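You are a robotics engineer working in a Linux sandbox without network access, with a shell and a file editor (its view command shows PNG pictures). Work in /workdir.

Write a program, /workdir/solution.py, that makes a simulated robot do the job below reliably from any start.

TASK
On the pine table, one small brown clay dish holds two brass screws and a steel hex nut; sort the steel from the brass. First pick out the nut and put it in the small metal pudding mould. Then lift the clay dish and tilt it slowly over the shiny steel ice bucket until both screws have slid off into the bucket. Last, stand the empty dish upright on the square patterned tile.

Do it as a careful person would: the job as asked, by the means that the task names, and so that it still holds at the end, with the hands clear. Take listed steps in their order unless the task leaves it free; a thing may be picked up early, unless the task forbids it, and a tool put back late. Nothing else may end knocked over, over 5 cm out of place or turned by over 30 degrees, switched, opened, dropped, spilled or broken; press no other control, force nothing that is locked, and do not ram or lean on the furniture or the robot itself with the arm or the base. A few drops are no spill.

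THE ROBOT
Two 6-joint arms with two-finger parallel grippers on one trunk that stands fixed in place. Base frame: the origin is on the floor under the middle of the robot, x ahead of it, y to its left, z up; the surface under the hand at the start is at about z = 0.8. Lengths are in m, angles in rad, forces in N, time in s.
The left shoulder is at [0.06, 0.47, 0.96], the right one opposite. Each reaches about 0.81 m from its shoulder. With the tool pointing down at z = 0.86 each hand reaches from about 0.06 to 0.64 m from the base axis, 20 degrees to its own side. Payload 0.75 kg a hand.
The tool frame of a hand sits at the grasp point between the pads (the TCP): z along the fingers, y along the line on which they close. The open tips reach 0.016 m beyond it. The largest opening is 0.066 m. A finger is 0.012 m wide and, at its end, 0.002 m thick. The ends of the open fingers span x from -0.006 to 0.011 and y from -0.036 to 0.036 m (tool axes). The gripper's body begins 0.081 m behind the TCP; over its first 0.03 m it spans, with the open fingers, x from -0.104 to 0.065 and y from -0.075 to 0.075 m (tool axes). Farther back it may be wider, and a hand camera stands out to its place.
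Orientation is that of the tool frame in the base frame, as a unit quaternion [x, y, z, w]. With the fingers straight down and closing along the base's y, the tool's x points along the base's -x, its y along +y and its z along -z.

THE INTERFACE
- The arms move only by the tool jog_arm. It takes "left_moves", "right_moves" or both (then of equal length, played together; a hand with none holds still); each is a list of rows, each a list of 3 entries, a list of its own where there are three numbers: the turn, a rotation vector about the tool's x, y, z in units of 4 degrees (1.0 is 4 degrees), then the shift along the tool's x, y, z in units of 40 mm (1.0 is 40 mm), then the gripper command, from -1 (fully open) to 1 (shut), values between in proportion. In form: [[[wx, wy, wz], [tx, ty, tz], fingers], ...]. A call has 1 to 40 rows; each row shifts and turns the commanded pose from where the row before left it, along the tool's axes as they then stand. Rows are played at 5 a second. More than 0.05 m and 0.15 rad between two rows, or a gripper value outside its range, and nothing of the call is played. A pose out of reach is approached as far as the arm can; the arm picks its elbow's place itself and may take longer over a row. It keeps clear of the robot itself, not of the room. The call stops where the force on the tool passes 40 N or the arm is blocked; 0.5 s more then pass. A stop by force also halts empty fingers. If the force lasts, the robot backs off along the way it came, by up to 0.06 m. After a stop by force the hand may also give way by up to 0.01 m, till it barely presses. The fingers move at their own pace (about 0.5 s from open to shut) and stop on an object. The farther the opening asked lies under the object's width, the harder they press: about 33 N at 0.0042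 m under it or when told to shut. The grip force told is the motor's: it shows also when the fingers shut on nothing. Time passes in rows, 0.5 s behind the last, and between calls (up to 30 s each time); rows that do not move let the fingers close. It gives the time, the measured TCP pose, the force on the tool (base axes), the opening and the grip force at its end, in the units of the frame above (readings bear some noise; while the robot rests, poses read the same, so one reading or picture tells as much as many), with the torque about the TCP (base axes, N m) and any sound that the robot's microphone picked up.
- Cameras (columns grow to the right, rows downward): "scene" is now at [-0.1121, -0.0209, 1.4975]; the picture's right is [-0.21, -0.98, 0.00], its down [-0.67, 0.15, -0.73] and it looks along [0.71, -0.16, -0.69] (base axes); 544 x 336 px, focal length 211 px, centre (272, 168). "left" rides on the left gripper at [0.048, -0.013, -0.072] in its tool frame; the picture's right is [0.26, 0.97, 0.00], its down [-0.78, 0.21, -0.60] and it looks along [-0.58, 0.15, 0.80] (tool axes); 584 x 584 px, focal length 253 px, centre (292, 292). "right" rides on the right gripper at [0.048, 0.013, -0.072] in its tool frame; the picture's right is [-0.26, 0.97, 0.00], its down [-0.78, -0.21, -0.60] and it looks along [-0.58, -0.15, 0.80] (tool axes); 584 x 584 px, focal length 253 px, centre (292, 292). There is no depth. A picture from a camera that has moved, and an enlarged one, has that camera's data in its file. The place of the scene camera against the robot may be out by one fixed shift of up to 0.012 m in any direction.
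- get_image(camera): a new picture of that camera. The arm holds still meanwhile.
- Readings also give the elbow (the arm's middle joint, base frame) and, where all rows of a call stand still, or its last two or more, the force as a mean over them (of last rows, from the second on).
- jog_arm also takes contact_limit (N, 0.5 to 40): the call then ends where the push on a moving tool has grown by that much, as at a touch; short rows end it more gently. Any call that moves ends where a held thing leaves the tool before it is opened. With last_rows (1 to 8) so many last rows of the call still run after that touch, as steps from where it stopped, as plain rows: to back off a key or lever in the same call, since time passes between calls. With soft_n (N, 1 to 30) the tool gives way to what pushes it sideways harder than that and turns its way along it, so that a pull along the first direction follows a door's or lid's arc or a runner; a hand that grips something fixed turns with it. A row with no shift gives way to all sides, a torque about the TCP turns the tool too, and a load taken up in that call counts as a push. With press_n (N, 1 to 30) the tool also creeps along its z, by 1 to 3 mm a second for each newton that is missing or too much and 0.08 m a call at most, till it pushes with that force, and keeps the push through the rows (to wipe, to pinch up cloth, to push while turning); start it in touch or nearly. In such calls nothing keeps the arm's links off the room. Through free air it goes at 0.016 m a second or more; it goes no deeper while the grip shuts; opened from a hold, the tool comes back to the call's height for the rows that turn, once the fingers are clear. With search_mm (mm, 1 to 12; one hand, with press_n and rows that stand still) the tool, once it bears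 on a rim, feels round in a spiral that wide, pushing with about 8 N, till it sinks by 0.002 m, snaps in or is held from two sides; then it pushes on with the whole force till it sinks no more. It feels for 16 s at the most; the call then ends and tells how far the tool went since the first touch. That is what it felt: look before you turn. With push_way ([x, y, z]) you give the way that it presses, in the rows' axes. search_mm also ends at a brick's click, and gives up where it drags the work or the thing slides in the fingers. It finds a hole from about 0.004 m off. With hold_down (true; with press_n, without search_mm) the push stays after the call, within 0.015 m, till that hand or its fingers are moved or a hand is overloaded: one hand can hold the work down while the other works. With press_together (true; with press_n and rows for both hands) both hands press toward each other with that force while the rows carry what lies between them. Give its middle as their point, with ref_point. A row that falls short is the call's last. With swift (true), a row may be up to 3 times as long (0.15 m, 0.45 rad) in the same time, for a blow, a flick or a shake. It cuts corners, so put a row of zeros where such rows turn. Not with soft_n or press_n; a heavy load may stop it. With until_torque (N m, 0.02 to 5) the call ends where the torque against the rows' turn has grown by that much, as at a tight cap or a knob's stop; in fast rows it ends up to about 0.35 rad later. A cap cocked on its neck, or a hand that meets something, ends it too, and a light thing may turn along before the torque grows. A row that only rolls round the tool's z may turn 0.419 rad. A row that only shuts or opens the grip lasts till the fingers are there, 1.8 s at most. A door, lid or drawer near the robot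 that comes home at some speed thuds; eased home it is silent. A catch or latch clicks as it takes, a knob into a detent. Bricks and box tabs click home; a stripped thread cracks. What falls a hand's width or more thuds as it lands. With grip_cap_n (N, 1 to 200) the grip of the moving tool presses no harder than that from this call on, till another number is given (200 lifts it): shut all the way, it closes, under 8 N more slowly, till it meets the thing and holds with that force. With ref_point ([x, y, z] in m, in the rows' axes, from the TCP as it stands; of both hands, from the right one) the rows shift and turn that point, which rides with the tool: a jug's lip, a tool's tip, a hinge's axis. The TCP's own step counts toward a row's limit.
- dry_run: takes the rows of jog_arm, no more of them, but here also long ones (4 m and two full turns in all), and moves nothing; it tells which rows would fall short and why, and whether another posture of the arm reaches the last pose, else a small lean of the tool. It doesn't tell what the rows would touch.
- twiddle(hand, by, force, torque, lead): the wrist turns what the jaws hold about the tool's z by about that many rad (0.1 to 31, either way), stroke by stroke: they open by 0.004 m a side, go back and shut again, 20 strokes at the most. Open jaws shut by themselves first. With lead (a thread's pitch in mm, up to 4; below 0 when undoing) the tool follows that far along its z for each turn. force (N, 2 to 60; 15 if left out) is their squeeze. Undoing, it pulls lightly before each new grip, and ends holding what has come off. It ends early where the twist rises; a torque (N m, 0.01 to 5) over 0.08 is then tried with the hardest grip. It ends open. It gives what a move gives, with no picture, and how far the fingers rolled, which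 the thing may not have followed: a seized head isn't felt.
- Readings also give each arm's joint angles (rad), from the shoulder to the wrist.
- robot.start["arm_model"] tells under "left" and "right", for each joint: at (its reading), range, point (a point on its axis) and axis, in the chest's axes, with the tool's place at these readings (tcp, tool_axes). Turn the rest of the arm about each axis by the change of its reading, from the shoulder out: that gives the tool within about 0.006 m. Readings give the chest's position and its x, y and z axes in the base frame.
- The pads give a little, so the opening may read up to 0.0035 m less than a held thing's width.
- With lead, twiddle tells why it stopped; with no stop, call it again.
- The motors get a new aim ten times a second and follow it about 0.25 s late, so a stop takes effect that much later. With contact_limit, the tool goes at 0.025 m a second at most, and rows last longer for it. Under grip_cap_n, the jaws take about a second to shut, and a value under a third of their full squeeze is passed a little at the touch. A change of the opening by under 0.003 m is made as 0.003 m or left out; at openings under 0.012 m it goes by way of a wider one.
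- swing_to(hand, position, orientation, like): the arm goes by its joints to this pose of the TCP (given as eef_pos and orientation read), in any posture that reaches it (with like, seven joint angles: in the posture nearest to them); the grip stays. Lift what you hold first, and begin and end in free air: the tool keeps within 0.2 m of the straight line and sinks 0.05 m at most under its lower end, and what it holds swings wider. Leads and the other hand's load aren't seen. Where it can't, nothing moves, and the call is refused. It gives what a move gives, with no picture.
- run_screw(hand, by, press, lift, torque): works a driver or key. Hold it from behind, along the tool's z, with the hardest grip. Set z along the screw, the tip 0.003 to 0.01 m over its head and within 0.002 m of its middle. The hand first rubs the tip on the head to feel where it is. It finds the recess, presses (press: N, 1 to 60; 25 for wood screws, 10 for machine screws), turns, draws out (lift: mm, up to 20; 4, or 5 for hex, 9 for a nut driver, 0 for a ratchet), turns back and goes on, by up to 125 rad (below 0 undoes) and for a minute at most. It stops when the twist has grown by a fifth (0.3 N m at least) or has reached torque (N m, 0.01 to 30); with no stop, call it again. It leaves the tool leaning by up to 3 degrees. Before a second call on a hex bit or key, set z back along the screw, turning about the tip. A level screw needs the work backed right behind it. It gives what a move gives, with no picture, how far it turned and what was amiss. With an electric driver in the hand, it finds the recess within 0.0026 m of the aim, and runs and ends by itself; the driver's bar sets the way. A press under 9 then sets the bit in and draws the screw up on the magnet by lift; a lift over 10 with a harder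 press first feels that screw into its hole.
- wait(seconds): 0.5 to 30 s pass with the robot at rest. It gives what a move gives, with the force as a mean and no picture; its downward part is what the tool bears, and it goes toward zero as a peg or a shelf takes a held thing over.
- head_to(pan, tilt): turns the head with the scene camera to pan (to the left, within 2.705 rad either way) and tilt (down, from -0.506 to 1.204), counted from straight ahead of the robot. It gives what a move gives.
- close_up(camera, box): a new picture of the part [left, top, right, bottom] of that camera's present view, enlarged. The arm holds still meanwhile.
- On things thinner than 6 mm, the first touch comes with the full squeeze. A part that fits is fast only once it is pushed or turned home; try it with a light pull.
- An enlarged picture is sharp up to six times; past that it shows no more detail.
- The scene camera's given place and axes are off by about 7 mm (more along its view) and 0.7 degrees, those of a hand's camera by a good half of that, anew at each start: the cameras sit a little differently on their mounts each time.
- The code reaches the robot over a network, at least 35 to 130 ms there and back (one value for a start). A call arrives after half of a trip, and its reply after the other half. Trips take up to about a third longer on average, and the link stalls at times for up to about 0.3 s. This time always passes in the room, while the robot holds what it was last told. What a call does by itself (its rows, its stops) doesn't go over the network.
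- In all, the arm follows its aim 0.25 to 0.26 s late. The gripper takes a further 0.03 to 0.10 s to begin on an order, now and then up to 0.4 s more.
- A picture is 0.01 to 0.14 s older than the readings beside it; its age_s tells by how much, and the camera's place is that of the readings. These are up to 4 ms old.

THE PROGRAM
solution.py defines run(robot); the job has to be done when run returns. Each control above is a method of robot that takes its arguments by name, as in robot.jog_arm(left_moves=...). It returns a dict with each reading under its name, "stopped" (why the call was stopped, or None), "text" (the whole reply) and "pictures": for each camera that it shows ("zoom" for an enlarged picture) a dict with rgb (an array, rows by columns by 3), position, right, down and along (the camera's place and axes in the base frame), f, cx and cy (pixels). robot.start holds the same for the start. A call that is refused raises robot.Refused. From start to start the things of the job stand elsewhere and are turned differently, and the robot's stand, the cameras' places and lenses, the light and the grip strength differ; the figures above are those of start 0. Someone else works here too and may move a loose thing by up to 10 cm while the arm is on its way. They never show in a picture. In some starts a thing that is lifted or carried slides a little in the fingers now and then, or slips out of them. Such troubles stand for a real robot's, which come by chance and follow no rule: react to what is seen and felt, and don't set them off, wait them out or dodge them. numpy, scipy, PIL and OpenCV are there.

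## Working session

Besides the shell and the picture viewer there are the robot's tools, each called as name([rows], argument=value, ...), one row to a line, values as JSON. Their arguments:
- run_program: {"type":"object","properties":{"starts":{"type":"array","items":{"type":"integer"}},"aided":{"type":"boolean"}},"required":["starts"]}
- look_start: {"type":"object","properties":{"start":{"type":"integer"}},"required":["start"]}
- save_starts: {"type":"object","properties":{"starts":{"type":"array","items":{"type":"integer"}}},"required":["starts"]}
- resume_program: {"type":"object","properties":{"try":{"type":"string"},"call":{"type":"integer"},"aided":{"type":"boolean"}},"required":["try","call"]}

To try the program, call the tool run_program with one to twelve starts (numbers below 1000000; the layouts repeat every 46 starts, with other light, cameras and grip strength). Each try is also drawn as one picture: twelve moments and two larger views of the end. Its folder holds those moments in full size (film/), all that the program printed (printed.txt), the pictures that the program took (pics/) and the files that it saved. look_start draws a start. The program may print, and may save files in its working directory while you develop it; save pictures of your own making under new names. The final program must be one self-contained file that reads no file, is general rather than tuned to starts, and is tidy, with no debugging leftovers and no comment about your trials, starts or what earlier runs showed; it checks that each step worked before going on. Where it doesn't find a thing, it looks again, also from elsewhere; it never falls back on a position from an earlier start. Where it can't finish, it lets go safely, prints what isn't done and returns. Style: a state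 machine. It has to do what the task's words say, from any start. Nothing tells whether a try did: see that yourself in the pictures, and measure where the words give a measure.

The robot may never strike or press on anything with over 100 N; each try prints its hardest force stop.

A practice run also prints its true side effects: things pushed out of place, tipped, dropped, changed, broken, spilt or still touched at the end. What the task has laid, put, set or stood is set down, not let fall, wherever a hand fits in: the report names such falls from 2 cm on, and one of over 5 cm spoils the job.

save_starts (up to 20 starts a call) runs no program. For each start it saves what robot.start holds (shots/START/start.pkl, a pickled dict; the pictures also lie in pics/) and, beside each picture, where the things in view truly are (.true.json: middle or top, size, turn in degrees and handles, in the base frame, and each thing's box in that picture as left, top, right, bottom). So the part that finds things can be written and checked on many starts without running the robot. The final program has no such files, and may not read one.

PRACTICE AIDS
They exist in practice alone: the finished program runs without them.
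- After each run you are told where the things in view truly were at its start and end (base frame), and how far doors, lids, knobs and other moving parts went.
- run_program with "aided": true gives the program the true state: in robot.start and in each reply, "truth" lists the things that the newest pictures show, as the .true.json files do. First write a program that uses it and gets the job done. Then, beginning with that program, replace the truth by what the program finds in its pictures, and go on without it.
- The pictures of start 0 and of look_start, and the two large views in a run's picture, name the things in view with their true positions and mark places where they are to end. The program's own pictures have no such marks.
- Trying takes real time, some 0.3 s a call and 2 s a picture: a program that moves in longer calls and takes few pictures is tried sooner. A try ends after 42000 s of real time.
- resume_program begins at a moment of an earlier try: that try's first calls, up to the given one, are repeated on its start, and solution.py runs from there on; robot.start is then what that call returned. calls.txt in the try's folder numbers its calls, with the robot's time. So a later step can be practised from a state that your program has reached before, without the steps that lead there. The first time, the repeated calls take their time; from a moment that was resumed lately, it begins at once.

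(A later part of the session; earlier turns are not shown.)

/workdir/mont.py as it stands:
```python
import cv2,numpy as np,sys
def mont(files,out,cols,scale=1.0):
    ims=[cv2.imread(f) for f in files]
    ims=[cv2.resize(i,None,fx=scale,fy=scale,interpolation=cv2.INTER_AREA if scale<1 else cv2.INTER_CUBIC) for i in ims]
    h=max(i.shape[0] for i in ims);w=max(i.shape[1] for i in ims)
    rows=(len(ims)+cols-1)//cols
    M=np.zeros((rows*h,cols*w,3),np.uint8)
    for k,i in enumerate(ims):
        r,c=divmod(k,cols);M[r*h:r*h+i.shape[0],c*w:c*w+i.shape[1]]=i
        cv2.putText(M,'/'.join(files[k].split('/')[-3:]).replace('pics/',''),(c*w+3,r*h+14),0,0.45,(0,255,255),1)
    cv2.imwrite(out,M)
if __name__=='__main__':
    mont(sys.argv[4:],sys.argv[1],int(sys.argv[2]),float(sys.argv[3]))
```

View /workdir/v/a.png

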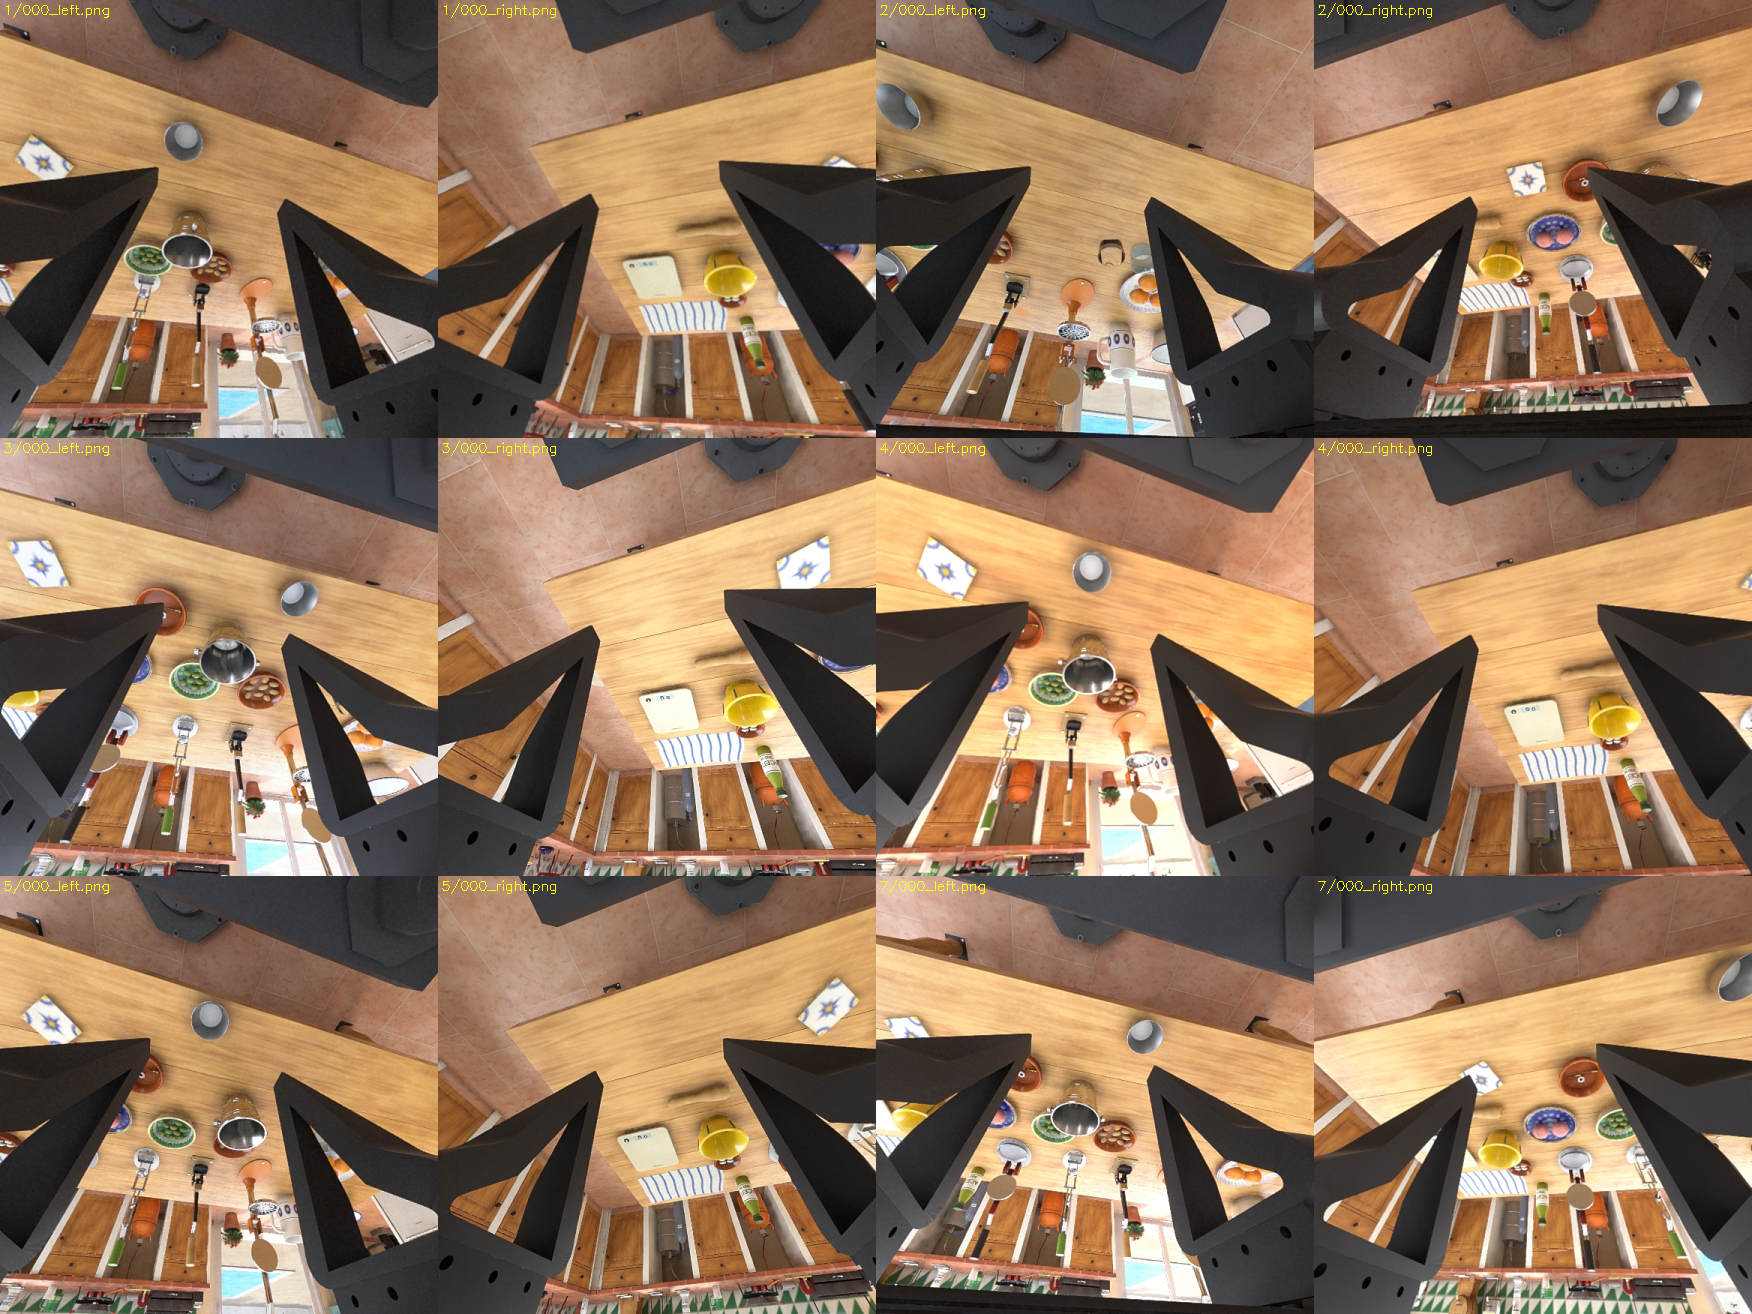

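```bash
cd /workdir; cat > t1.py <<'E'
import pickle,numpy as np,cv2
from scipy.spatial.transform import Rotation as Ro
np.set_printoptions(precision=4,suppress=True,linewidth=200)
for s in range(0,14):
    d=pickle.load(open(f'shots/{s}/start.pkl','rb'))
    for h in ['left','right']:
        p=d['pictures'][h];R=Ro.from_quat(d[h+'_orientation']).as_matrix()
        print(s,h,R.T@(p['position']-d[h+'_eef_pos']),R.T@p['right'],R.T@p['along'],p['f'],p['rgb'].shape, d[h+'_finger_gap'])
E
python3 t1.py
```

```text
0 left [ 0.0476 -0.0111 -0.0729] [ 0.2577  0.9662 -0.0027] [-0.5754  0.1556  0.803 ] 252.9 (584, 584, 3) 0.066
0 right [ 0.047   0.0147 -0.072 ] [-0.2549  0.9669 -0.0013] [-0.5767 -0.151   0.803 ] 252.9 (584, 584, 3) 0.066
1 left [ 0.0474 -0.0112 -0.0731] [ 0.2571  0.9663 -0.0026] [-0.5761  0.1554  0.8024] 252.9 (584, 584, 3) 0.066
1 right [ 0.0472  0.0147 -0.0721] [-0.2545  0.967   0.0007] [-0.5764 -0.1522  0.8029] 252.9 (584, 584, 3) 0.066
2 left [ 0.0475 -0.0109 -0.0728] [ 0.2551  0.9669 -0.0005] [-0.5765  0.1525  0.8028] 252.9 (584, 584, 3) 0.066
2 right [ 0.0469  0.0149 -0.072 ] [-0.2575  0.9662 -0.0004] [-0.5766 -0.1533  0.8024] 252.9 (584, 584, 3) 0.066
3 left [ 0.0476 -0.011  -0.0727] [ 0.2565  0.9666 -0.0002] [-0.5762  0.1532  0.8028] 252.9 (584, 584, 3) 0.066
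3 right [ 0.0482  0.0149 -0.0714] [-0.2539  0.9672  0.0008] [-0.5755 -0.1518  0.8036] 252.9 (584, 584, 3) 0.066
4 left [ 0.0477 -0.011  -0.073 ] [0.257  0.9664 0.0006] [-0.5757  0.1526  0.8034] 252.9 (584, 584, 3) 0.0659
4 right [ 0.0467  0.0147 -0.0725] [-0.2543  0.9671  0.0003] [-0.5757 -0.1516  0.8035] 252.9 (584, 584, 3) 0.0659
5 left [ 0.0477 -0.0111 -0.073 ] [ 0.2573  0.9663 -0.0019] [-0.5743  0.1544  0.8039] 252.9 (584, 584, 3) 0.066
5 right [ 0.0469  0.0148 -0.0721] [-0.2564  0.9666 -0.0001] [-0.5748 -0.1524  0.8039] 252.9 (584, 584, 3) 0.066
6 left [ 0.0473 -0.0111 -0.0728] [0.2557 0.9668 0.0001] [-0.5759  0.1522  0.8032] 252.9 (584, 584, 3) 0.0659
6 right [ 0.0472  0.015  -0.072 ] [-0.2564  0.9666  0.0021] [-0.5766 -0.1547  0.8022] 252.9 (584, 584, 3) 0.0659
7 left [ 0.0474 -0.011  -0.0727] [ 0.2549  0.967  -0.0015] [-0.5775  0.1534  0.8019] 252.9 (584, 584, 3) 0.0659
7 right [ 0.0471  0.0147 -0.072 ] [-0.2574  0.9663 -0.0001] [-0.5765 -0.1534  0.8025] 252.9 (584, 584, 3) 0.0659
8 left [ 0.0475 -0.0112 -0.073 ] [ 0.2551  0.9668 -0.0024] [-0.5764  0.1542  0.8025] 252.9 (584, 584, 3) 0.0659
8 right [ 0.0471  0.0148 -0.072 ] [-0.2551  0.9669 -0.0005] [-0.5767 -0.1518  0.8027] 252.9 (584, 584, 3) 0.0659
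9 left [ 0.0478 -0.011  -0.0726] [0.2557 0.9666 0.0016] [-0.5778  0.1516  0.802 ] 252.9 (584, 584, 3) 0.0659
9 right [ 0.0474  0.0147 -0.0721] [-0.2561  0.9667  0.0016] [-0.5771 -0.1541  0.802 ] 252.9 (584, 584, 3) 0.0659
10 left [ 0.0476 -0.011  -0.0729] [ 0.2581  0.9661 -0.0006] [-0.5781  0.1551  0.8009] 252.9 (584, 584, 3) 0.066
10 right [ 0.0474  0.0148 -0.072 ] [-0.2548  0.967  -0.0028] [-0.5789 -0.1502  0.8015] 252.9 (584, 584, 3) 0.066
11 left [ 0.0477 -0.0109 -0.0725] [ 0.2541  0.9673 -0.0007] [-0.578   0.1525  0.8016] 252.9 (584, 584, 3) 0.066
11 right [ 0.047   0.0148 -0.0721] [-0.2566  0.9665  0.0003] [-0.5768 -0.1534  0.8024] 252.9 (584, 584, 3) 0.066
12 left [ 0.0475 -0.011  -0.0726] [ 0.2553  0.9668 -0.0005] [-0.578   0.1532  0.8015] 252.9 (584, 584, 3) 0.066
12 right [ 0.0473  0.0146 -0.072 ] [-0.2556  0.9668  0.001 ] [-0.5779 -0.1537  0.8015] 252.9 (584, 584, 3) 0.066
13 left [ 0.0475 -0.0112 -0.0729] [0.2563 0.9666 0.0001] [-0.5768  0.1528  0.8024] 252.9 (584, 584, 3) 0.0659
13 right [ 0.0474  0.0148 -0.072 ] [-0.2556  0.9667  0.0005] [-0.5764 -0.1529  0.8026] 252.9 (584, 584, 3) 0.0659
```

```bash
cd /workdir; mkdir -p dev; cat > dev/base.py <<'E'
import numpy as np, pickle, cv2, sys, os, time
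from scipy.spatial.transform import Rotation as Ro
np.set_printoptions(precision=4,suppress=True,linewidth=200)
def rv(v): return Ro.from_rotvec(v).as_matrix()
def lg(R): return Ro.from_matrix(R).as_rotvec()
DOWN=np.diag([-1.,1,-1])
def Rz(a): return rv([0,0,a])
class H:
    def __init__(s,robot,h):
        s.r=robot;s.h=h;s.last=robot.start;s.p,s.R=s.pose();s.g=-1
    def pose(s,r=None):
        r=r or s.last
        return np.array(r[s.h+'_eef_pos']),Ro.from_quat(r[s.h+'_orientation']).as_matrix()
    def rows(s,p,R,v=0.02,w=0.08,g=None):
        n=int(max(1,np.ceil(np.linalg.norm(p-s.p)/v),np.ceil(np.linalg.norm(lg(s.R.T@R))/w)))
        d=lg(s.R.T@R)/n;rows=[];Rc=s.R
        if g is not None:s.g=g
        for i in range(n):
            rows.append([list(map(float,d/np.radians(4))),list(map(float,Rc.T@(p-s.p)/n/0.04)),float(s.g)])
            Rc=Rc@rv(d)
        return rows
    def go(s,p,R=None,v=0.02,w=0.08,g=None,tail=0,**k):
        p=np.array(p,float);R=s.R if R is None else R
        rows=s.rows(p,R,v,w,g)+[[[0,0,0],[0,0,0],float(s.g)]]*tail
        for i in range(0,len(rows),40):
            s.last=s.r.jog_arm(**{s.h+'_moves':rows[i:i+40]},**k)
            if s.last['stopped']:break
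        s.p,s.R=p,R
        s.show()
        return s.last
    def show(s):
        pm,Rm=s.pose()
        print('t',s.last['clock'],'cmd',s.p,'err mm',np.round((pm-s.p)*1000,1),'deg',np.round(np.degrees(lg(Rm@s.R.T)),2),'F',s.last[s.h+'_wrist_force'],'gap',s.last[s.h+'_finger_gap'],'q',s.last[s.h+'_joint angles'],s.last['stopped'] or '')
def truth(r):
    return {t['name']:t for t in r['truth']}
E
cat > dev/e1.py <<'E'
def run(robot):
    print(os.getcwd(), os.listdir('.'), os.path.exists('/workdir/dev'))
    T=truth(robot.start);log=[]
    a=H(robot,'left')
    d=np.array(T['small clay dish']['centre'])
    a.go([0.38,0.15,0.98],DOWN)
    for i in range(3): a.go(a.p)
    print('1mm steps x')
    for i in range(6): a.go(a.p+[0.001,0,0])
    for i in range(6): a.go(a.p-[0.001,0,0])
    print('1mm steps y')
    for i in range(5): a.go(a.p+[0,0.001,0])
    for i in range(5): a.go(a.p-[0,0.001,0])
    print('1mm steps z')
    for i in range(5): a.go(a.p+[0,0,0.001])
    for i in range(5): a.go(a.p-[0,0,0.001])
    print('big')
    for dv in ([0.03,0,0],[-0.03,0,0],[0,0.03,0],[0,-0.03,0],[0,0,0.03],[0,0,-0.03]):
        a.go(a.p+dv); a.go(a.p)
        a.last=robot.wait(seconds=1);a.show()
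    print('gaps')
    for g in [-1,-0.5,0,0.25,0.5,0.75,1]:
        a.go(a.p,g=g,tail=3)
        r=robot.get_image(camera='left');log.append(r)
    pickle.dump(log,open('log.pkl','wb'))
E
cat dev/base.py dev/e1.py > solution.py
```

```text
(no output)
```

run_program(starts=[3], aided=true)

```text
start 3: the program ran to its end; ended at 60 s after 68 calls; force stops 0; side effects: none; picture: runs/005_start3/film.png
truly, at the start (base frame, m): hex nut middle [0.47, 0.06, 0.81], turned 93.0 degrees; flan mould middle [0.352, 0.351, 0.824], turned -121.0 degrees; small clay dish middle [0.459, 0.06, 0.817], turned 90.0 degrees; ice bucket middle [0.499, 0.23, 0.859], turned 90.0 degrees; brass screw middle [0.451, 0.083, 0.81], turned 89.0 degrees; tile coaster middle [0.418, -0.206, 0.804], turned -166.0 degrees
truly, at the end (base frame, m): hex nut middle [0.47, 0.06, 0.81], turned 93.0 degrees; flan mould middle [0.352, 0.351, 0.824], turned -121.0 degrees; small clay dish middle [0.459, 0.06, 0.817], turned 90.0 degrees; ice bucket middle [0.499, 0.23, 0.859], turned 90.0 degrees; brass screw middle [0.451, 0.083, 0.81], turned 89.0 degrees; brass screw middle [0.458, 0.04, 0.81], turned 96.0 degrees; tile coaster middle [0.418, -0.206, 0.804], turned -166.0 degrees; green olive dish middle [0.654, 0.17, 0.818], turned -90.0 degrees; mince ball middle [0.644, -0.018, 0.83], turned -79.0 degrees; blue side plate middle [0.644, -0.05, 0.809], turned -90.0 degrees; mince ball middle [0.644, -0.082, 0.83], turned -102.0 degrees; almond dish middle [0.654, 0.38, 0.817], turned -90.0 degrees
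0, 1.473, 0.0, 1.396, 0.742] 
t 40.1 cmd [0.38 0.15 0.98] err mm [-0.3  2.9  2.2] deg [-0.11 -0.11  0.11] F [-12.3, 13.6, -5.7] gap 0.066 q [0.78, 0.326, 0.0, 1.388, 0.0, 1.424, 0.782] 
t 40.9 cmd [0.38 0.15 0.98] err mm [-0.1  2.6  2.2] deg [-0.11 -0.11  0.11] F [-12.3, 13.6, -6.9] gap 0.066 q [0.782, 0.328, 0.0, 1.386, 0.0, 1.426, 0.782] 
t 42.5 cmd [0.38 0.15 0.98] err mm [-0.1  2.6  2.2] deg [-0.11 -0.11  0.11] F [-13.8, 14.0, -6.3] gap 0.066 q [0.782, 0.328, 0.0, 1.386, 0.0, 1.426, 0.782] 
t 43.4 cmd [0.38 0.15 1.01] err mm [-0.5  0.6 -3.3] deg [0.34 0.23 0.11] F [-9.5, 11.1, -6.7] gap 0.066 q [0.785, 0.33, 0.0, 1.3, 0.0, 1.518, 0.785] 
t 44.2 cmd [0.38 0.15 1.01] err mm [-0.5  0.9 -2.4] deg [0.23 0.23 0.11] F [-9.6, 12.1, -7.7] gap 0.066 q [0.785, 0.33, 0.0, 1.299, 0.0, 1.52, 0.785] 
t 45.7 cmd [0.38 0.15 1.01] err mm [-0.5  0.9 -2.4] deg [0.23 0.23 0.11] F [-10.4, 10.8, -7.8] gap 0.066 q [0.785, 0.33, 0.0, 1.299, 0.0, 1.52, 0.785] 
t 46.7 cmd [0.38 0.15 0.98] err mm [ 0.8 -0.7  6.5] deg [-0.46 -0.46  0.11] F [3.2, -2.7, 6.7] gap 0.066 q [0.785, 0.33, 0.0, 1.368, 0.0, 1.431, 0.785] 
t 47.5 cmd [0.38 0.15 0.98] err mm [ 0.8 -0.6  6. ] deg [-0.46 -0.46  0.11] F [3.6, -2.7, 7.5] gap 0.066 q [0.785, 0.33, 0.0, 1.37, 0.0, 1.429, 0.785] 
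t 49.0 cmd [0.38 0.15 0.98] err mm [ 0.8 -0.6  6. ] deg [-0.46 -0.46  0.11] F [4.1, -1.9, 7.5] gap 0.066 q [0.785, 0.33, 0.0, 1.37, 0.0, 1.429, 0.785] 
gaps
t 50.4 cmd [0.38 0.15 0.98] err mm [ 0.8 -0.6  6. ] deg [-0.46 -0.46  0.11] F [3.7, -2.7, 6.4] gap 0.066 q [0.785, 0.33, 0.0, 1.37, 0.0, 1.429, 0.785] 
t 52.0 cmd [0.38 0.15 0.98] err mm [ 0.3 -1.1  5.4] deg [-0.46 -0.34  0.11] F [-0.7, -0.7, 4.4] gap 0.05 q [0.785, 0.332, 0.0, 1.37, 0.003, 1.429, 0.785] 
t 53.4 cmd [0.38 0.15 0.98] err mm [ 0.8 -1.4  4.5] deg [-0.57 -0.46  0.11] F [4.2, -3.5, 6.7] gap 0.033 q [0.785, 0.332, 0.0, 1.372, 0.003, 1.424, 0.785] 
t 54.8 cmd [0.38 0.15 0.98] err mm [ 1.1 -1.1  4.5] deg [-0.34 -0.57  0.11] F [-0.2, 1.2, 2.9] gap 0.025 q [0.787, 0.332, 0.0, 1.372, -0.002, 1.424, 0.789] 
t 56.4 cmd [0.38 0.15 0.98] err mm [ 0.6 -1.6  4.5] deg [-0.57 -0.46  0.23] F [0.2, -0.4, 3.7] gap 0.017 q [0.787, 0.332, 0.0, 1.372, 0.002, 1.424, 0.789] 
t 58.0 cmd [0.38 0.15 0.98] err mm [-0.1 -1.9  4.5] deg [-0.69 -0.34  0.23] F [-0.8, -0.7, 3.4] gap 0.008 q [0.787, 0.332, 0.0, 1.372, 0.005, 1.424, 0.789] 
t 59.7 cmd [0.38 0.15 0.98] err mm [ 0.7 -1.3  4.6] deg [-0.46 -0.46  0.23] F [-0.6, 1.2, 3.0] gap 0.0 q [0.787, 0.332, 0.0, 1.372, 0.0, 1.424, 0.789]
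```

```bash
cd /workdir; cut -c1-190 runs/005_start3/printed.txt | head -48; ls runs/005_start3 runs/005_start3/pics
```

```text
/workdir/runs/005_start3 ['.link', 'solution.py', 'printed.txt', 'pics'] True
t 2.8 cmd [0.38 0.15 0.98] err mm [-1.7 -0.5  6.6] deg [-0.46 -0.46  0.11] F [2.1, -3.7, 6.1] gap 0.066 q [0.789, 0.325, 0.0, 1.377, 0.0, 1.428, 0.789] 
t 3.5 cmd [0.38 0.15 0.98] err mm [-1.1 -0.1  5.8] deg [-0.46 -0.46  0.11] F [1.4, -3.4, 6.8] gap 0.066 q [0.787, 0.325, 0.0, 1.379, 0.0, 1.426, 0.789] 
t 4.3 cmd [0.38 0.15 0.98] err mm [-1.1 -0.1  5.8] deg [-0.46 -0.46  0.11] F [2.3, -3.1, 6.9] gap 0.066 q [0.787, 0.325, 0.0, 1.379, 0.0, 1.426, 0.789] 
t 5.0 cmd [0.38 0.15 0.98] err mm [-1.1 -0.1  5.8] deg [-0.46 -0.46  0.11] F [3.7, -3.4, 7.2] gap 0.066 q [0.787, 0.325, 0.0, 1.379, 0.0, 1.426, 0.789] 
1mm steps x
t 5.8 cmd [0.381 0.15  0.98 ] err mm [-1.9 -0.4  4.2] deg [-0.34 -0.34  0.11] F [-3.6, 2.8, 2.5] gap 0.066 q [0.787, 0.328, 0.0, 1.379, 0.0, 1.426, 0.789] 
t 6.6 cmd [0.382 0.15  0.98 ] err mm [-2.6 -0.1  2.1] deg [-0.11 -0.23  0.11] F [-9.9, 8.5, -1.9] gap 0.066 q [0.787, 0.333, 0.0, 1.379, 0.0, 1.426, 0.787] 
t 7.3 cmd [0.383 0.15  0.98 ] err mm [-2.6  0.3  1.5] deg [-0.11 -0.11  0.11] F [-12.6, 12.1, -5.3] gap 0.066 q [0.784, 0.337, 0.0, 1.375, 0.0, 1.426, 0.785] 
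t 8.1 cmd [0.384 0.15  0.98 ] err mm [-2.5  0.5  1.3] deg [-0.11 -0.23  0.11] F [-14.2, 12.9, -4.8] gap 0.066 q [0.782, 0.339, 0.0, 1.374, 0.0, 1.428, 0.784] 
t 8.8 cmd [0.385 0.15  0.98 ] err mm [-2.2  0.7  1.3] deg [-0.11 -0.23  0.11] F [-14.8, 12.4, -5.9] gap 0.066 q [0.78, 0.34, 0.0, 1.372, 0.0, 1.428, 0.782] 
t 9.6 cmd [0.386 0.15  0.98 ] err mm [-2.  -0.1  2. ] deg [-0.11 -0.23  0.11] F [-14.0, 12.2, -5.7] gap 0.066 q [0.78, 0.344, 0.0, 1.363, 0.0, 1.431, 0.782] 
t 10.4 cmd [0.385 0.15  0.98 ] err mm [-0.9  0.1  1.9] deg [-0.11 -0.23  0.11] F [-7.3, 7.5, -2.6] gap 0.066 q [0.78, 0.344, 0.0, 1.363, 0.0, 1.431, 0.78] 
t 11.1 cmd [0.384 0.15  0.98 ] err mm [0.1 0.1 1.9] deg [-0.11 -0.23  0.11] F [-3.9, 2.2, 0.5] gap 0.066 q [0.78, 0.344, 0.0, 1.363, 0.0, 1.431, 0.78] 
t 11.9 cmd [0.383 0.15  0.98 ] err mm [1.1 0.1 1.9] deg [-0.11 -0.23  0.11] F [1.4, -0.9, 2.2] gap 0.066 q [0.78, 0.344, 0.0, 1.363, 0.0, 1.431, 0.78] 
t 12.7 cmd [0.382 0.15  0.98 ] err mm [ 1.5 -0.3  1.8] deg [-0.11 -0.11  0.11] F [7.3, -5.7, 5.4] gap 0.066 q [0.78, 0.344, 0.0, 1.363, 0.0, 1.431, 0.782] 
t 13.4 cmd [0.381 0.15  0.98 ] err mm [ 1.1  0.6 -0.3] deg [0.11 0.11 0.11] F [9.3, -7.6, 5.7] gap 0.066 q [0.78, 0.344, 0.0, 1.37, 0.0, 1.429, 0.782] 
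t 14.2 cmd [0.38 0.15 0.98] err mm [ 1.2 -0.4 -0.4] deg [0.11 0.11 0.11] F [8.0, -7.3, 5.9] gap 0.066 q [0.784, 0.344, 0.0, 1.37, 0.0, 1.429, 0.785] 
1mm steps y
t 14.9 cmd [0.38  0.151 0.98 ] err mm [ 0.7 -0.9 -1.1] deg [0.23 0.23 0.11] F [10.4, -8.5, 5.6] gap 0.066 q [0.784, 0.344, 0.0, 1.374, 0.0, 1.429, 0.785] 
t 15.7 cmd [0.38  0.152 0.98 ] err mm [ 0.4 -1.6 -1.6] deg [0.23 0.23 0.11] F [9.0, -9.5, 6.1] gap 0.066 q [0.784, 0.344, 0.0, 1.375, 0.0, 1.429, 0.785] 
t 16.4 cmd [0.38  0.153 0.98 ] err mm [-0.2 -1.9 -3.3] deg [0.34 0.46 0.11] F [10.8, -10.8, 4.2] gap 0.066 q [0.784, 0.344, 0.0, 1.381, 0.0, 1.428, 0.785] 
t 17.2 cmd [0.38  0.154 0.98 ] err mm [-0.5 -2.2 -4.4] deg [0.46 0.46 0.11] F [11.2, -12.4, 5.0] gap 0.066 q [0.784, 0.344, 0.0, 1.384, 0.0, 1.426, 0.785] 
t 18.0 cmd [0.38  0.155 0.98 ] err mm [-0.9 -2.2 -5.7] deg [0.69 0.69 0.11] F [11.5, -12.9, 4.0] gap 0.066 q [0.782, 0.344, 0.0, 1.389, 0.0, 1.426, 0.784] 
t 18.7 cmd [0.38  0.154 0.98 ] err mm [-0.8 -1.2 -5.7] deg [0.69 0.57 0.11] F [10.4, -12.0, 3.4] gap 0.066 q [0.782, 0.344, 0.0, 1.389, 0.0, 1.426, 0.784] 
t 19.5 cmd [0.38  0.153 0.98 ] err mm [-0.8 -0.2 -5.7] deg [0.69 0.57 0.11] F [5.3, -5.9, 0.6] gap 0.066 q [0.782, 0.344, 0.0, 1.389, 0.0, 1.426, 0.784] 
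t 20.2 cmd [0.38  0.152 0.98 ] err mm [-0.8  0.8 -5.7] deg [0.69 0.57 0.11] F [0.7, -2.0, -0.9] gap 0.066 q [0.782, 0.344, 0.0, 1.389, 0.0, 1.426, 0.784] 
t 21.0 cmd [0.38  0.151 0.98 ] err mm [-0.8  1.8 -5.7] deg [0.69 0.57 0.11] F [-2.4, 4.3, -4.3] gap 0.066 q [0.782, 0.344, 0.0, 1.389, 0.0, 1.426, 0.784] 
t 21.8 cmd [0.38 0.15 0.98] err mm [-0.8  2.8 -5.7] deg [0.69 0.57 0.11] F [-3.5, 4.0, -4.4] gap 0.066 q [0.782, 0.344, 0.0, 1.389, 0.0, 1.426, 0.784] 
1mm steps z
t 22.5 cmd [0.38  0.15  0.981] err mm [-0.8  2.8 -6.7] deg [0.69 0.57 0.11] F [-6.2, 6.8, -6.9] gap 0.066 q [0.782, 0.344, 0.0, 1.389, 0.0, 1.426, 0.784] 
t 23.3 cmd [0.38  0.15  0.982] err mm [-0.6  1.7 -6. ] deg [0.57 0.46 0.11] F [-7.5, 7.9, -6.7] gap 0.066 q [0.784, 0.344, 0.0, 1.382, 0.0, 1.429, 0.784] 
t 24.1 cmd [0.38  0.15  0.983] err mm [-0.5  1.8 -5.8] deg [0.46 0.46 0.11] F [-7.7, 8.2, -7.7] gap 0.066 q [0.784, 0.344, 0.0, 1.379, 0.0, 1.433, 0.784] 
t 24.8 cmd [0.38  0.15  0.984] err mm [-0.2  1.4 -5.9] deg [0.46 0.46 0.11] F [-6.0, 8.2, -8.5] gap 0.066 q [0.784, 0.344, 0.0, 1.375, 0.0, 1.435, 0.784] 
t 25.6 cmd [0.38  0.15  0.985] err mm [-0.2  1.4 -6.8] deg [0.46 0.46 0.11] F [-6.0, 8.1, -7.7] gap 0.066 q [0.784, 0.344, 0.0, 1.375, 0.0, 1.436, 0.784] 
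t 26.3 cmd [0.38  0.15  0.984] err mm [-0.2  1.4 -5.8] deg [0.46 0.46 0.11] F [-7.2, 8.4, -7.1] gap 0.066 q [0.784, 0.344, 0.0, 1.375, 0.0, 1.436, 0.784] 
t 27.1 cmd [0.38  0.15  0.983] err mm [-0.2  1.4 -4.7] deg [0.46 0.46 0.11] F [-6.3, 7.9, -5.9] gap 0.066 q [0.784, 0.344, 0.0, 1.375, 0.0, 1.436, 0.784] 
t 27.9 cmd [0.38  0.15  0.982] err mm [-0.6  1.  -3.8] deg [0.46 0.46 0.11] F [0.0, 0.6, -1.4] gap 0.066 q [0.785, 0.344, 0.0, 1.375, 0.0, 1.436, 0.785] 
t 28.6 cmd [0.38  0.15  0.981] err mm [-0.2  0.4 -2.8] deg [0.46 0.34 0.11] F [2.1, -0.4, 1.1] gap 0.066 q [0.785, 0.344, 0.0, 1.375, 0.0, 1.431, 0.785] 
t 29.4 cmd [0.38 0.15 0.98] err mm [-0.1  0.3 -1.8] deg [0.34 0.34 0.11] F [2.0, -2.2, 1.8] gap 0.066 q [0.785, 0.344, 0.0, 1.375, 0.0, 1.431, 0.785] 
big
t 30.3 cmd [0.41 0.15 0.98] err mm [-1.9  0.   1.3] deg [-0.11 -0.11  0.11] F [-14.4, 13.0, -5.1] gap 0.066 q [0.744, 0.408, 0.0, 1.265, 0.0, 1.466, 0.745] 
t 31.1 cmd [0.41 0.15 0.98] err mm [-1.5 -0.2  1.2] deg [-0.11 -0.11  0.11] F [-15.3, 13.8, -5.5] gap 0.066 q [0.744, 0.41, 0.0, 1.262, 0.0, 1.466, 0.744] 
t 32.6 cmd [0.41 0.15 0.98] err mm [-1.5 -0.2  1.2] deg [-0.11 -0.11  0.11] F [-15.0, 13.1, -5.8] gap 0.066 q [0.744, 0.41, 0.0, 1.262, 0.0, 1.466, 0.744] 
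t 33.6 cmd [0.38 0.15 0.98] err mm [ 3.4 -1.1 -9.8] deg [1.03 0.92 0.11] F [16.1, -14.8, 3.7] gap 0.066 q [0.782, 0.372, 0.0, 1.36, 0.0, 1.435, 0.782] 
t 34.4 cmd [0.38 0.15 0.98] err mm [  2.3  -1.4 -10. ] deg [1.03 1.03 0.11] F [16.0, -14.3, 2.8] gap 0.066 q [0.784, 0.37, 0.0, 1.363, 0.0, 1.433, 0.784] 
t 35.9 cmd [0.38 0.15 0.98] err mm [  2.3  -1.4 -10. ] deg [1.03 1.03 0.11] F [15.9, -14.2, 2.9] gap 0.066 q [0.784, 0.37, 0.0, 1.363, 0.0, 1.433, 0.784] 
t 36.9 cmd [0.38 0.18 0.98] err mm [ 0.3 -3.7 -8.9] deg [0.92 0.92 0.11] F [13.4, -13.8, 2.1] gap 0.066 q [0.742, 0.297, 0.0, 1.471, 0.0, 1.396, 0.742] 
runs/005_start3:
calls.txt
film
film.png
log.pkl
pics
printed.txt
solution.py

runs/005_start3/pics:
000_left.json
000_left.png
000_right.json
000_right.png
000_scene.json
000_scene.png
064_left.json
064_left.png
067_left.json
067_left.png
069_left.json
069_left.png
071_left.json
071_left.png
073_left.json
073_left.png
076_left.json
076_left.png
078_left.json
078_left.png
```

```bash
cd /workdir; cat > dev/kin.py <<'E'
UPPER=np.hypot(0.3,0.06);BEND=np.arctan2(0.06,0.3);FORE=0.3;HAND=0.1997
SH={'left':np.array([0.06,0.47,0.96]),'right':np.array([0.06,-0.47,0.96])}
E
cat > t2.py <<'E'
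exec(open('dev/base.py').read())
d=pickle.load(open('shots/3/start.pkl','rb'))
def fk_model(m,q,chest):
    R=np.array(m['tool_axes']);p=np.array(m['tcp'],float)
    R=R.T if False else R
    T=np.eye(4)
    for j in range(7):
        if j==2:continue
        a=np.array(m['axis'][j]);a=a/np.linalg.norm(a);c=np.array(m['point'][j])
        r=rv(a*(q[j]-m['at'][j]));M=np.eye(4);M[:3,:3]=r;M[:3,3]=c-r@c
        T=T@M
    return T[:3,:3]@p+T[:3,3]+chest,T[:3,:3]@R.T,T
for s in [0,3,7,20]:
  d=pickle.load(open(f'shots/{s}/start.pkl','rb'))
  for h in ['left','right']:
    m=d['arm_model'][h]
    p,R,T=fk_model(m,np.zeros(7),np.zeros(3))
    print(s,h,p,lg(R@rv([0,0,0]).T)); 
    # zero config points
    T=np.eye(4)
    for j in range(7):
        if j==2:continue
        a=np.array(m['axis'][j]);a=a/np.linalg.norm(a);c=np.array(m['point'][j])
        if s==3:print('   ',j,T[:3,:3]@c+T[:3,3],T[:3,:3]@a)
        r=rv(a*(0-m['at'][j]));M=np.eye(4);M[:3,:3]=r;M[:3,3]=c-r@c
        T=T@M
    if s==3: print(R)
E
python3 t2.py
```

```text
0 left [0.1195 0.47   0.7997] [ 0.     -0.0009 -0.0009]
0 right [ 0.1195 -0.47    0.7998] [-0.     -0.0009  0.0007]
3 left [0.1194 0.47   0.7999] [ 0.0001 -0.0009 -0.0009]
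    0 [ 0.06    0.47   -0.0481] [ 0.  0. -1.]
    1 [ 0.06  0.47 -0.  ] [0. 1. 0.]
    3 [0.1195 0.47   0.3   ] [0. 1. 0.]
    4 [0.1195 0.47   0.5   ] [ 0.0001  0.     -1.    ]
    5 [0.1195 0.47   0.6001] [-0.      1.      0.0001]
    6 [0.1195 0.47   0.7049] [ 0.0001  0.0001 -1.    ]
[[ 1.      0.0009 -0.0009]
 [-0.0009  1.     -0.0001]
 [ 0.0009  0.0001  1.    ]]
3 right [ 0.1193 -0.47    0.7996] [-0.0001 -0.001   0.0007]
    0 [ 0.06  -0.47  -0.048] [0. 0. 1.]
    1 [ 0.06 -0.47  0.  ] [0.0001 1.     0.    ]
    3 [ 0.1195 -0.47    0.3   ] [ 0.0001  1.     -0.    ]
    4 [ 0.1195 -0.47    0.4999] [-0.0001  0.      1.    ]
    5 [ 0.1195 -0.47    0.5999] [ 0.0002  1.     -0.    ]
    6 [ 0.1194 -0.47    0.7046] [-0.0002  0.      1.    ]
[[ 1.     -0.0007 -0.001 ]
 [ 0.0007  1.      0.    ]
 [ 0.001  -0.0001  1.    ]]
7 left [0.1195 0.4699 0.7999] [ 0.     -0.0007 -0.0008]
7 right [ 0.1195 -0.47    0.7998] [-0.0002 -0.0007  0.0008]
20 left [0.1196 0.47   0.7998] [-0.0001 -0.0007 -0.0011]
20 right [ 0.1195 -0.47    0.7998] [-0.     -0.0006  0.0008]
```

```bash
cd /workdir; P=runs/005_start3/pics; python3 mont.py v/a.png 3 1 $P/064_left.png $P/069_left.png $P/071_left.png $P/073_left.png $P/076_left.png $P/078_left.png
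```

```text
(no output)
```

View /workdir/v/a.png

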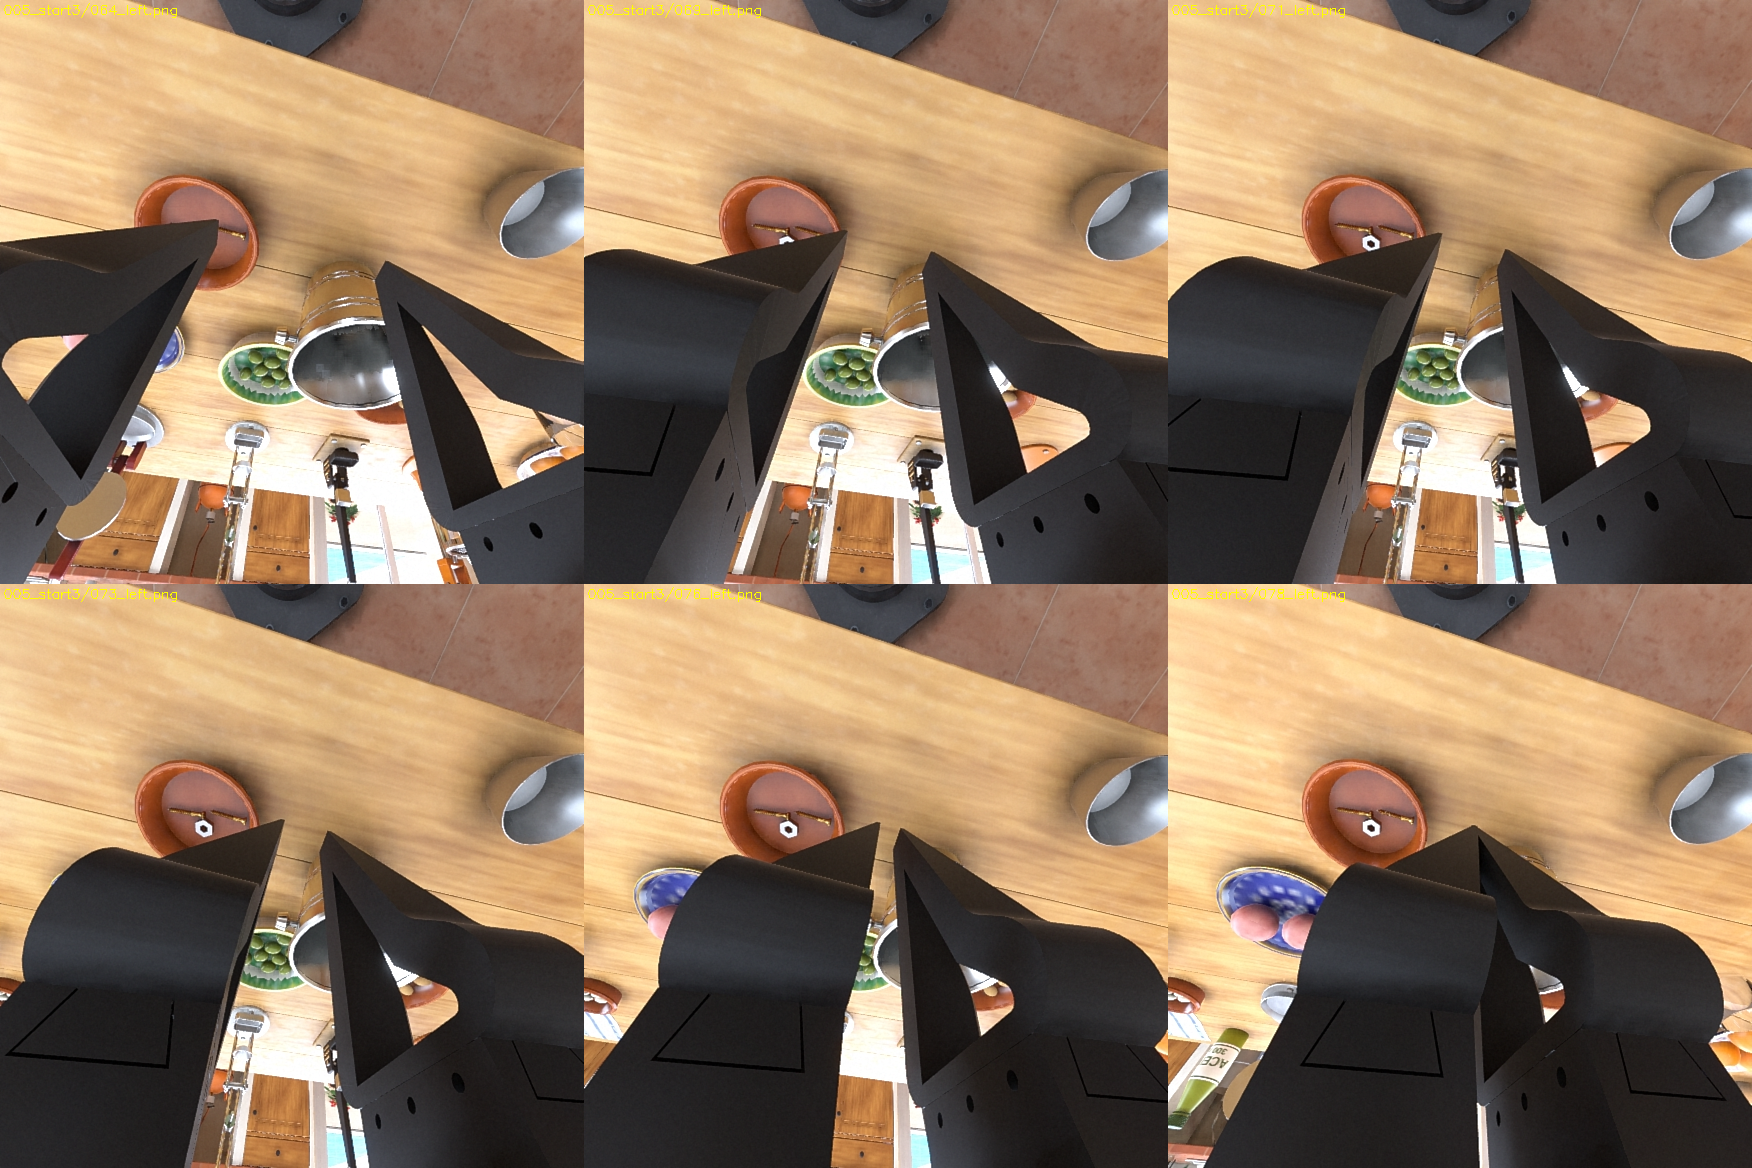

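```bash
cd /workdir; cat >> dev/base.py <<'E'
def proj(c,P):
    d=np.asarray(P,float)-c['position'];z=d@c['along']
    return np.stack([c['cx']+c['f']*(d@c['right'])/z,c['cy']+c['f']*(d@c['down'])/z],-1)
def zoom(robot,cam,c,P,half):
    u,v=proj(c,P);h,w=c['rgb'].shape[:2]
    hw=half*w/h
    u=np.clip(u,hw,w-hw);v=np.clip(v,half,h-half)
    return robot.close_up(camera=cam,box=[int(u-hw),int(v-half),int(u+hw),int(v+half)])
E
cat > dev/e2.py <<'E'
def run(robot):
    T=truth(robot.start);log=[]
    a=H(robot,'left')
    robot.head_to(pan=0.3,tilt=0.6)
    c=robot.get_image(camera='scene')['pictures']['scene']
    p=np.array([0.33,0.15,1.08])
    view=p-c['position'];view/=np.linalg.norm(view)
    # tool z perpendicular to the view, pointing down/back
    z=np.array([0,0,-1.]);z-=view*(z@view);z/=np.linalg.norm(z)
    for name,x in [('front',-view),('side',np.cross(z,view)),('side2',-np.cross(z,view))]:
        R=np.stack([x,np.cross(z,x),z],1)
        if name=='side2': a.go(p,np.stack([-view,np.cross(z,-view),z],1),w=0.14)
        a.go(p,R,g=0.3,w=0.14,tail=3)
        r=zoom(robot,'scene',c,p-0.04*z,30);log.append((name,a.last,r))
        r=zoom(robot,'scene',c,p-0.12*z,85);log.append((name,a.last,r))
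    a.go([0.33,0.2,1.0],DOWN,w=0.14)
    for g in [-1,0,0.5]:
        a.go(a.p,g=g,tail=3)
        c=robot.get_image(camera='left')['pictures']['left']
        r=robot.close_up(camera='left',box=[192,142,392,342]);log.append(('tips',a.last,r))
    pickle.dump(log,open('log.pkl','wb'))
E
cat dev/base.py dev/e2.py > solution.py
```

```text
(no output)
```

run_program(starts=[3], aided=true)

```text
start 3: the program ran to its end; ended at 23 s after 22 calls; force stops 0; side effects: none; picture: runs/006_start3/film.png
truly, at the start (base frame, m): hex nut middle [0.47, 0.06, 0.81], turned 93.0 degrees; flan mould middle [0.352, 0.351, 0.824], turned -121.0 degrees; small clay dish middle [0.459, 0.06, 0.817], turned 90.0 degrees; ice bucket middle [0.499, 0.23, 0.859], turned 90.0 degrees; brass screw middle [0.451, 0.083, 0.81], turned 89.0 degrees; tile coaster middle [0.418, -0.206, 0.804], turned -166.0 degrees
truly, at the end (base frame, m): hex nut middle [0.47, 0.06, 0.81], turned 93.0 degrees; flan mould middle [0.352, 0.351, 0.824], turned -121.0 degrees; small clay dish middle [0.459, 0.06, 0.817], turned 90.0 degrees; ice bucket middle [0.499, 0.23, 0.859], turned 90.0 degrees; brass screw middle [0.451, 0.083, 0.81], turned 89.0 degrees; brass screw middle [0.458, 0.04, 0.81], turned 96.0 degrees; tile coaster middle [0.418, -0.206, 0.804], turned -166.0 degrees; green olive dish middle [0.654, 0.17, 0.818], turned -90.0 degrees; mince ball middle [0.644, -0.018, 0.83], turned -79.0 degrees; almond dish middle [0.654, 0.38, 0.817], turned -90.0 degrees; blue side plate middle [0.644, -0.05, 0.809], turned -90.0 degrees
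t 3.6 cmd [0.33 0.15 1.08] err mm [-0.9 -0.6  4.9] deg [-0.73 -1.13 -0.15] F [3.1, -1.8, 5.9] gap 0.0233 q [0.616, 0.48, 0.0, 0.983, 0.661, 2.096, 1.089] 
t 7.3 cmd [0.33 0.15 1.08] err mm [-0.8 -0.5  3. ] deg [-0.41 -0.34  0.  ] F [-9.5, 5.9, -1.8] gap 0.0233 q [0.614, 0.487, 0.0, 0.981, 0.668, 2.101, 2.667] 
t 10.4 cmd [0.33 0.15 1.08] err mm [-0.5 -0.1  2.3] deg [ 0.02 -0.15  0.48] F [-3.6, 1.7, 1.5] gap 0.0233 q [0.613, 0.489, 0.0, 0.983, 0.668, 2.101, 1.105] 
t 14.0 cmd [0.33 0.15 1.08] err mm [0.1 0.3 0.2] deg [ 0.08 -0.2   0.15] F [-0.3, 0.0, 0.0] gap 0.0233 q [0.613, 0.49, 0.0, 0.984, 0.665, 2.101, -0.475] 
t 16.8 cmd [0.33 0.2  1.  ] err mm [ 1.6 -1.3 -5.8] deg [ 0.34  0.92 -0.34] F [13.3, -11.9, 3.7] gap 0.0233 q [0.78, 0.112, 0.0, 1.651, 0.007, 1.395, 0.775] 
t 19.4 cmd [0.33 0.2  1.  ] err mm [ 1.7 -1.  -5.8] deg [ 0.46  0.8  -0.23] F [0.9, -1.3, 0.0] gap 0.066 q [0.782, 0.112, 0.0, 1.653, 0.003, 1.395, 0.777] 
t 21.1 cmd [0.33 0.2  1.  ] err mm [ 1.7 -1.  -5.8] deg [ 0.46  0.8  -0.23] F [2.6, -1.8, 1.5] gap 0.033 q [0.782, 0.112, 0.0, 1.653, 0.003, 1.395, 0.777] 
t 22.8 cmd [0.33 0.2  1.  ] err mm [ 1.7 -1.  -5.8] deg [ 0.46  0.8  -0.23] F [1.6, -0.2, 2.0] gap 0.017 q [0.782, 0.112, 0.0, 1.653, 0.003, 1.395, 0.777]
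```

```bash
cd /workdir; P=runs/006_start3/pics; ls $P/*zoom.png; python3 mont.py v/a.png 3 1 $(ls $P/*zoom.png)
```

```text
runs/006_start3/pics/004_zoom.png
runs/006_start3/pics/005_zoom.png
runs/006_start3/pics/008_zoom.png
runs/006_start3/pics/009_zoom.png
runs/006_start3/pics/013_zoom.png
runs/006_start3/pics/014_zoom.png
runs/006_start3/pics/019_zoom.png
runs/006_start3/pics/022_zoom.png
runs/006_start3/pics/025_zoom.png
```

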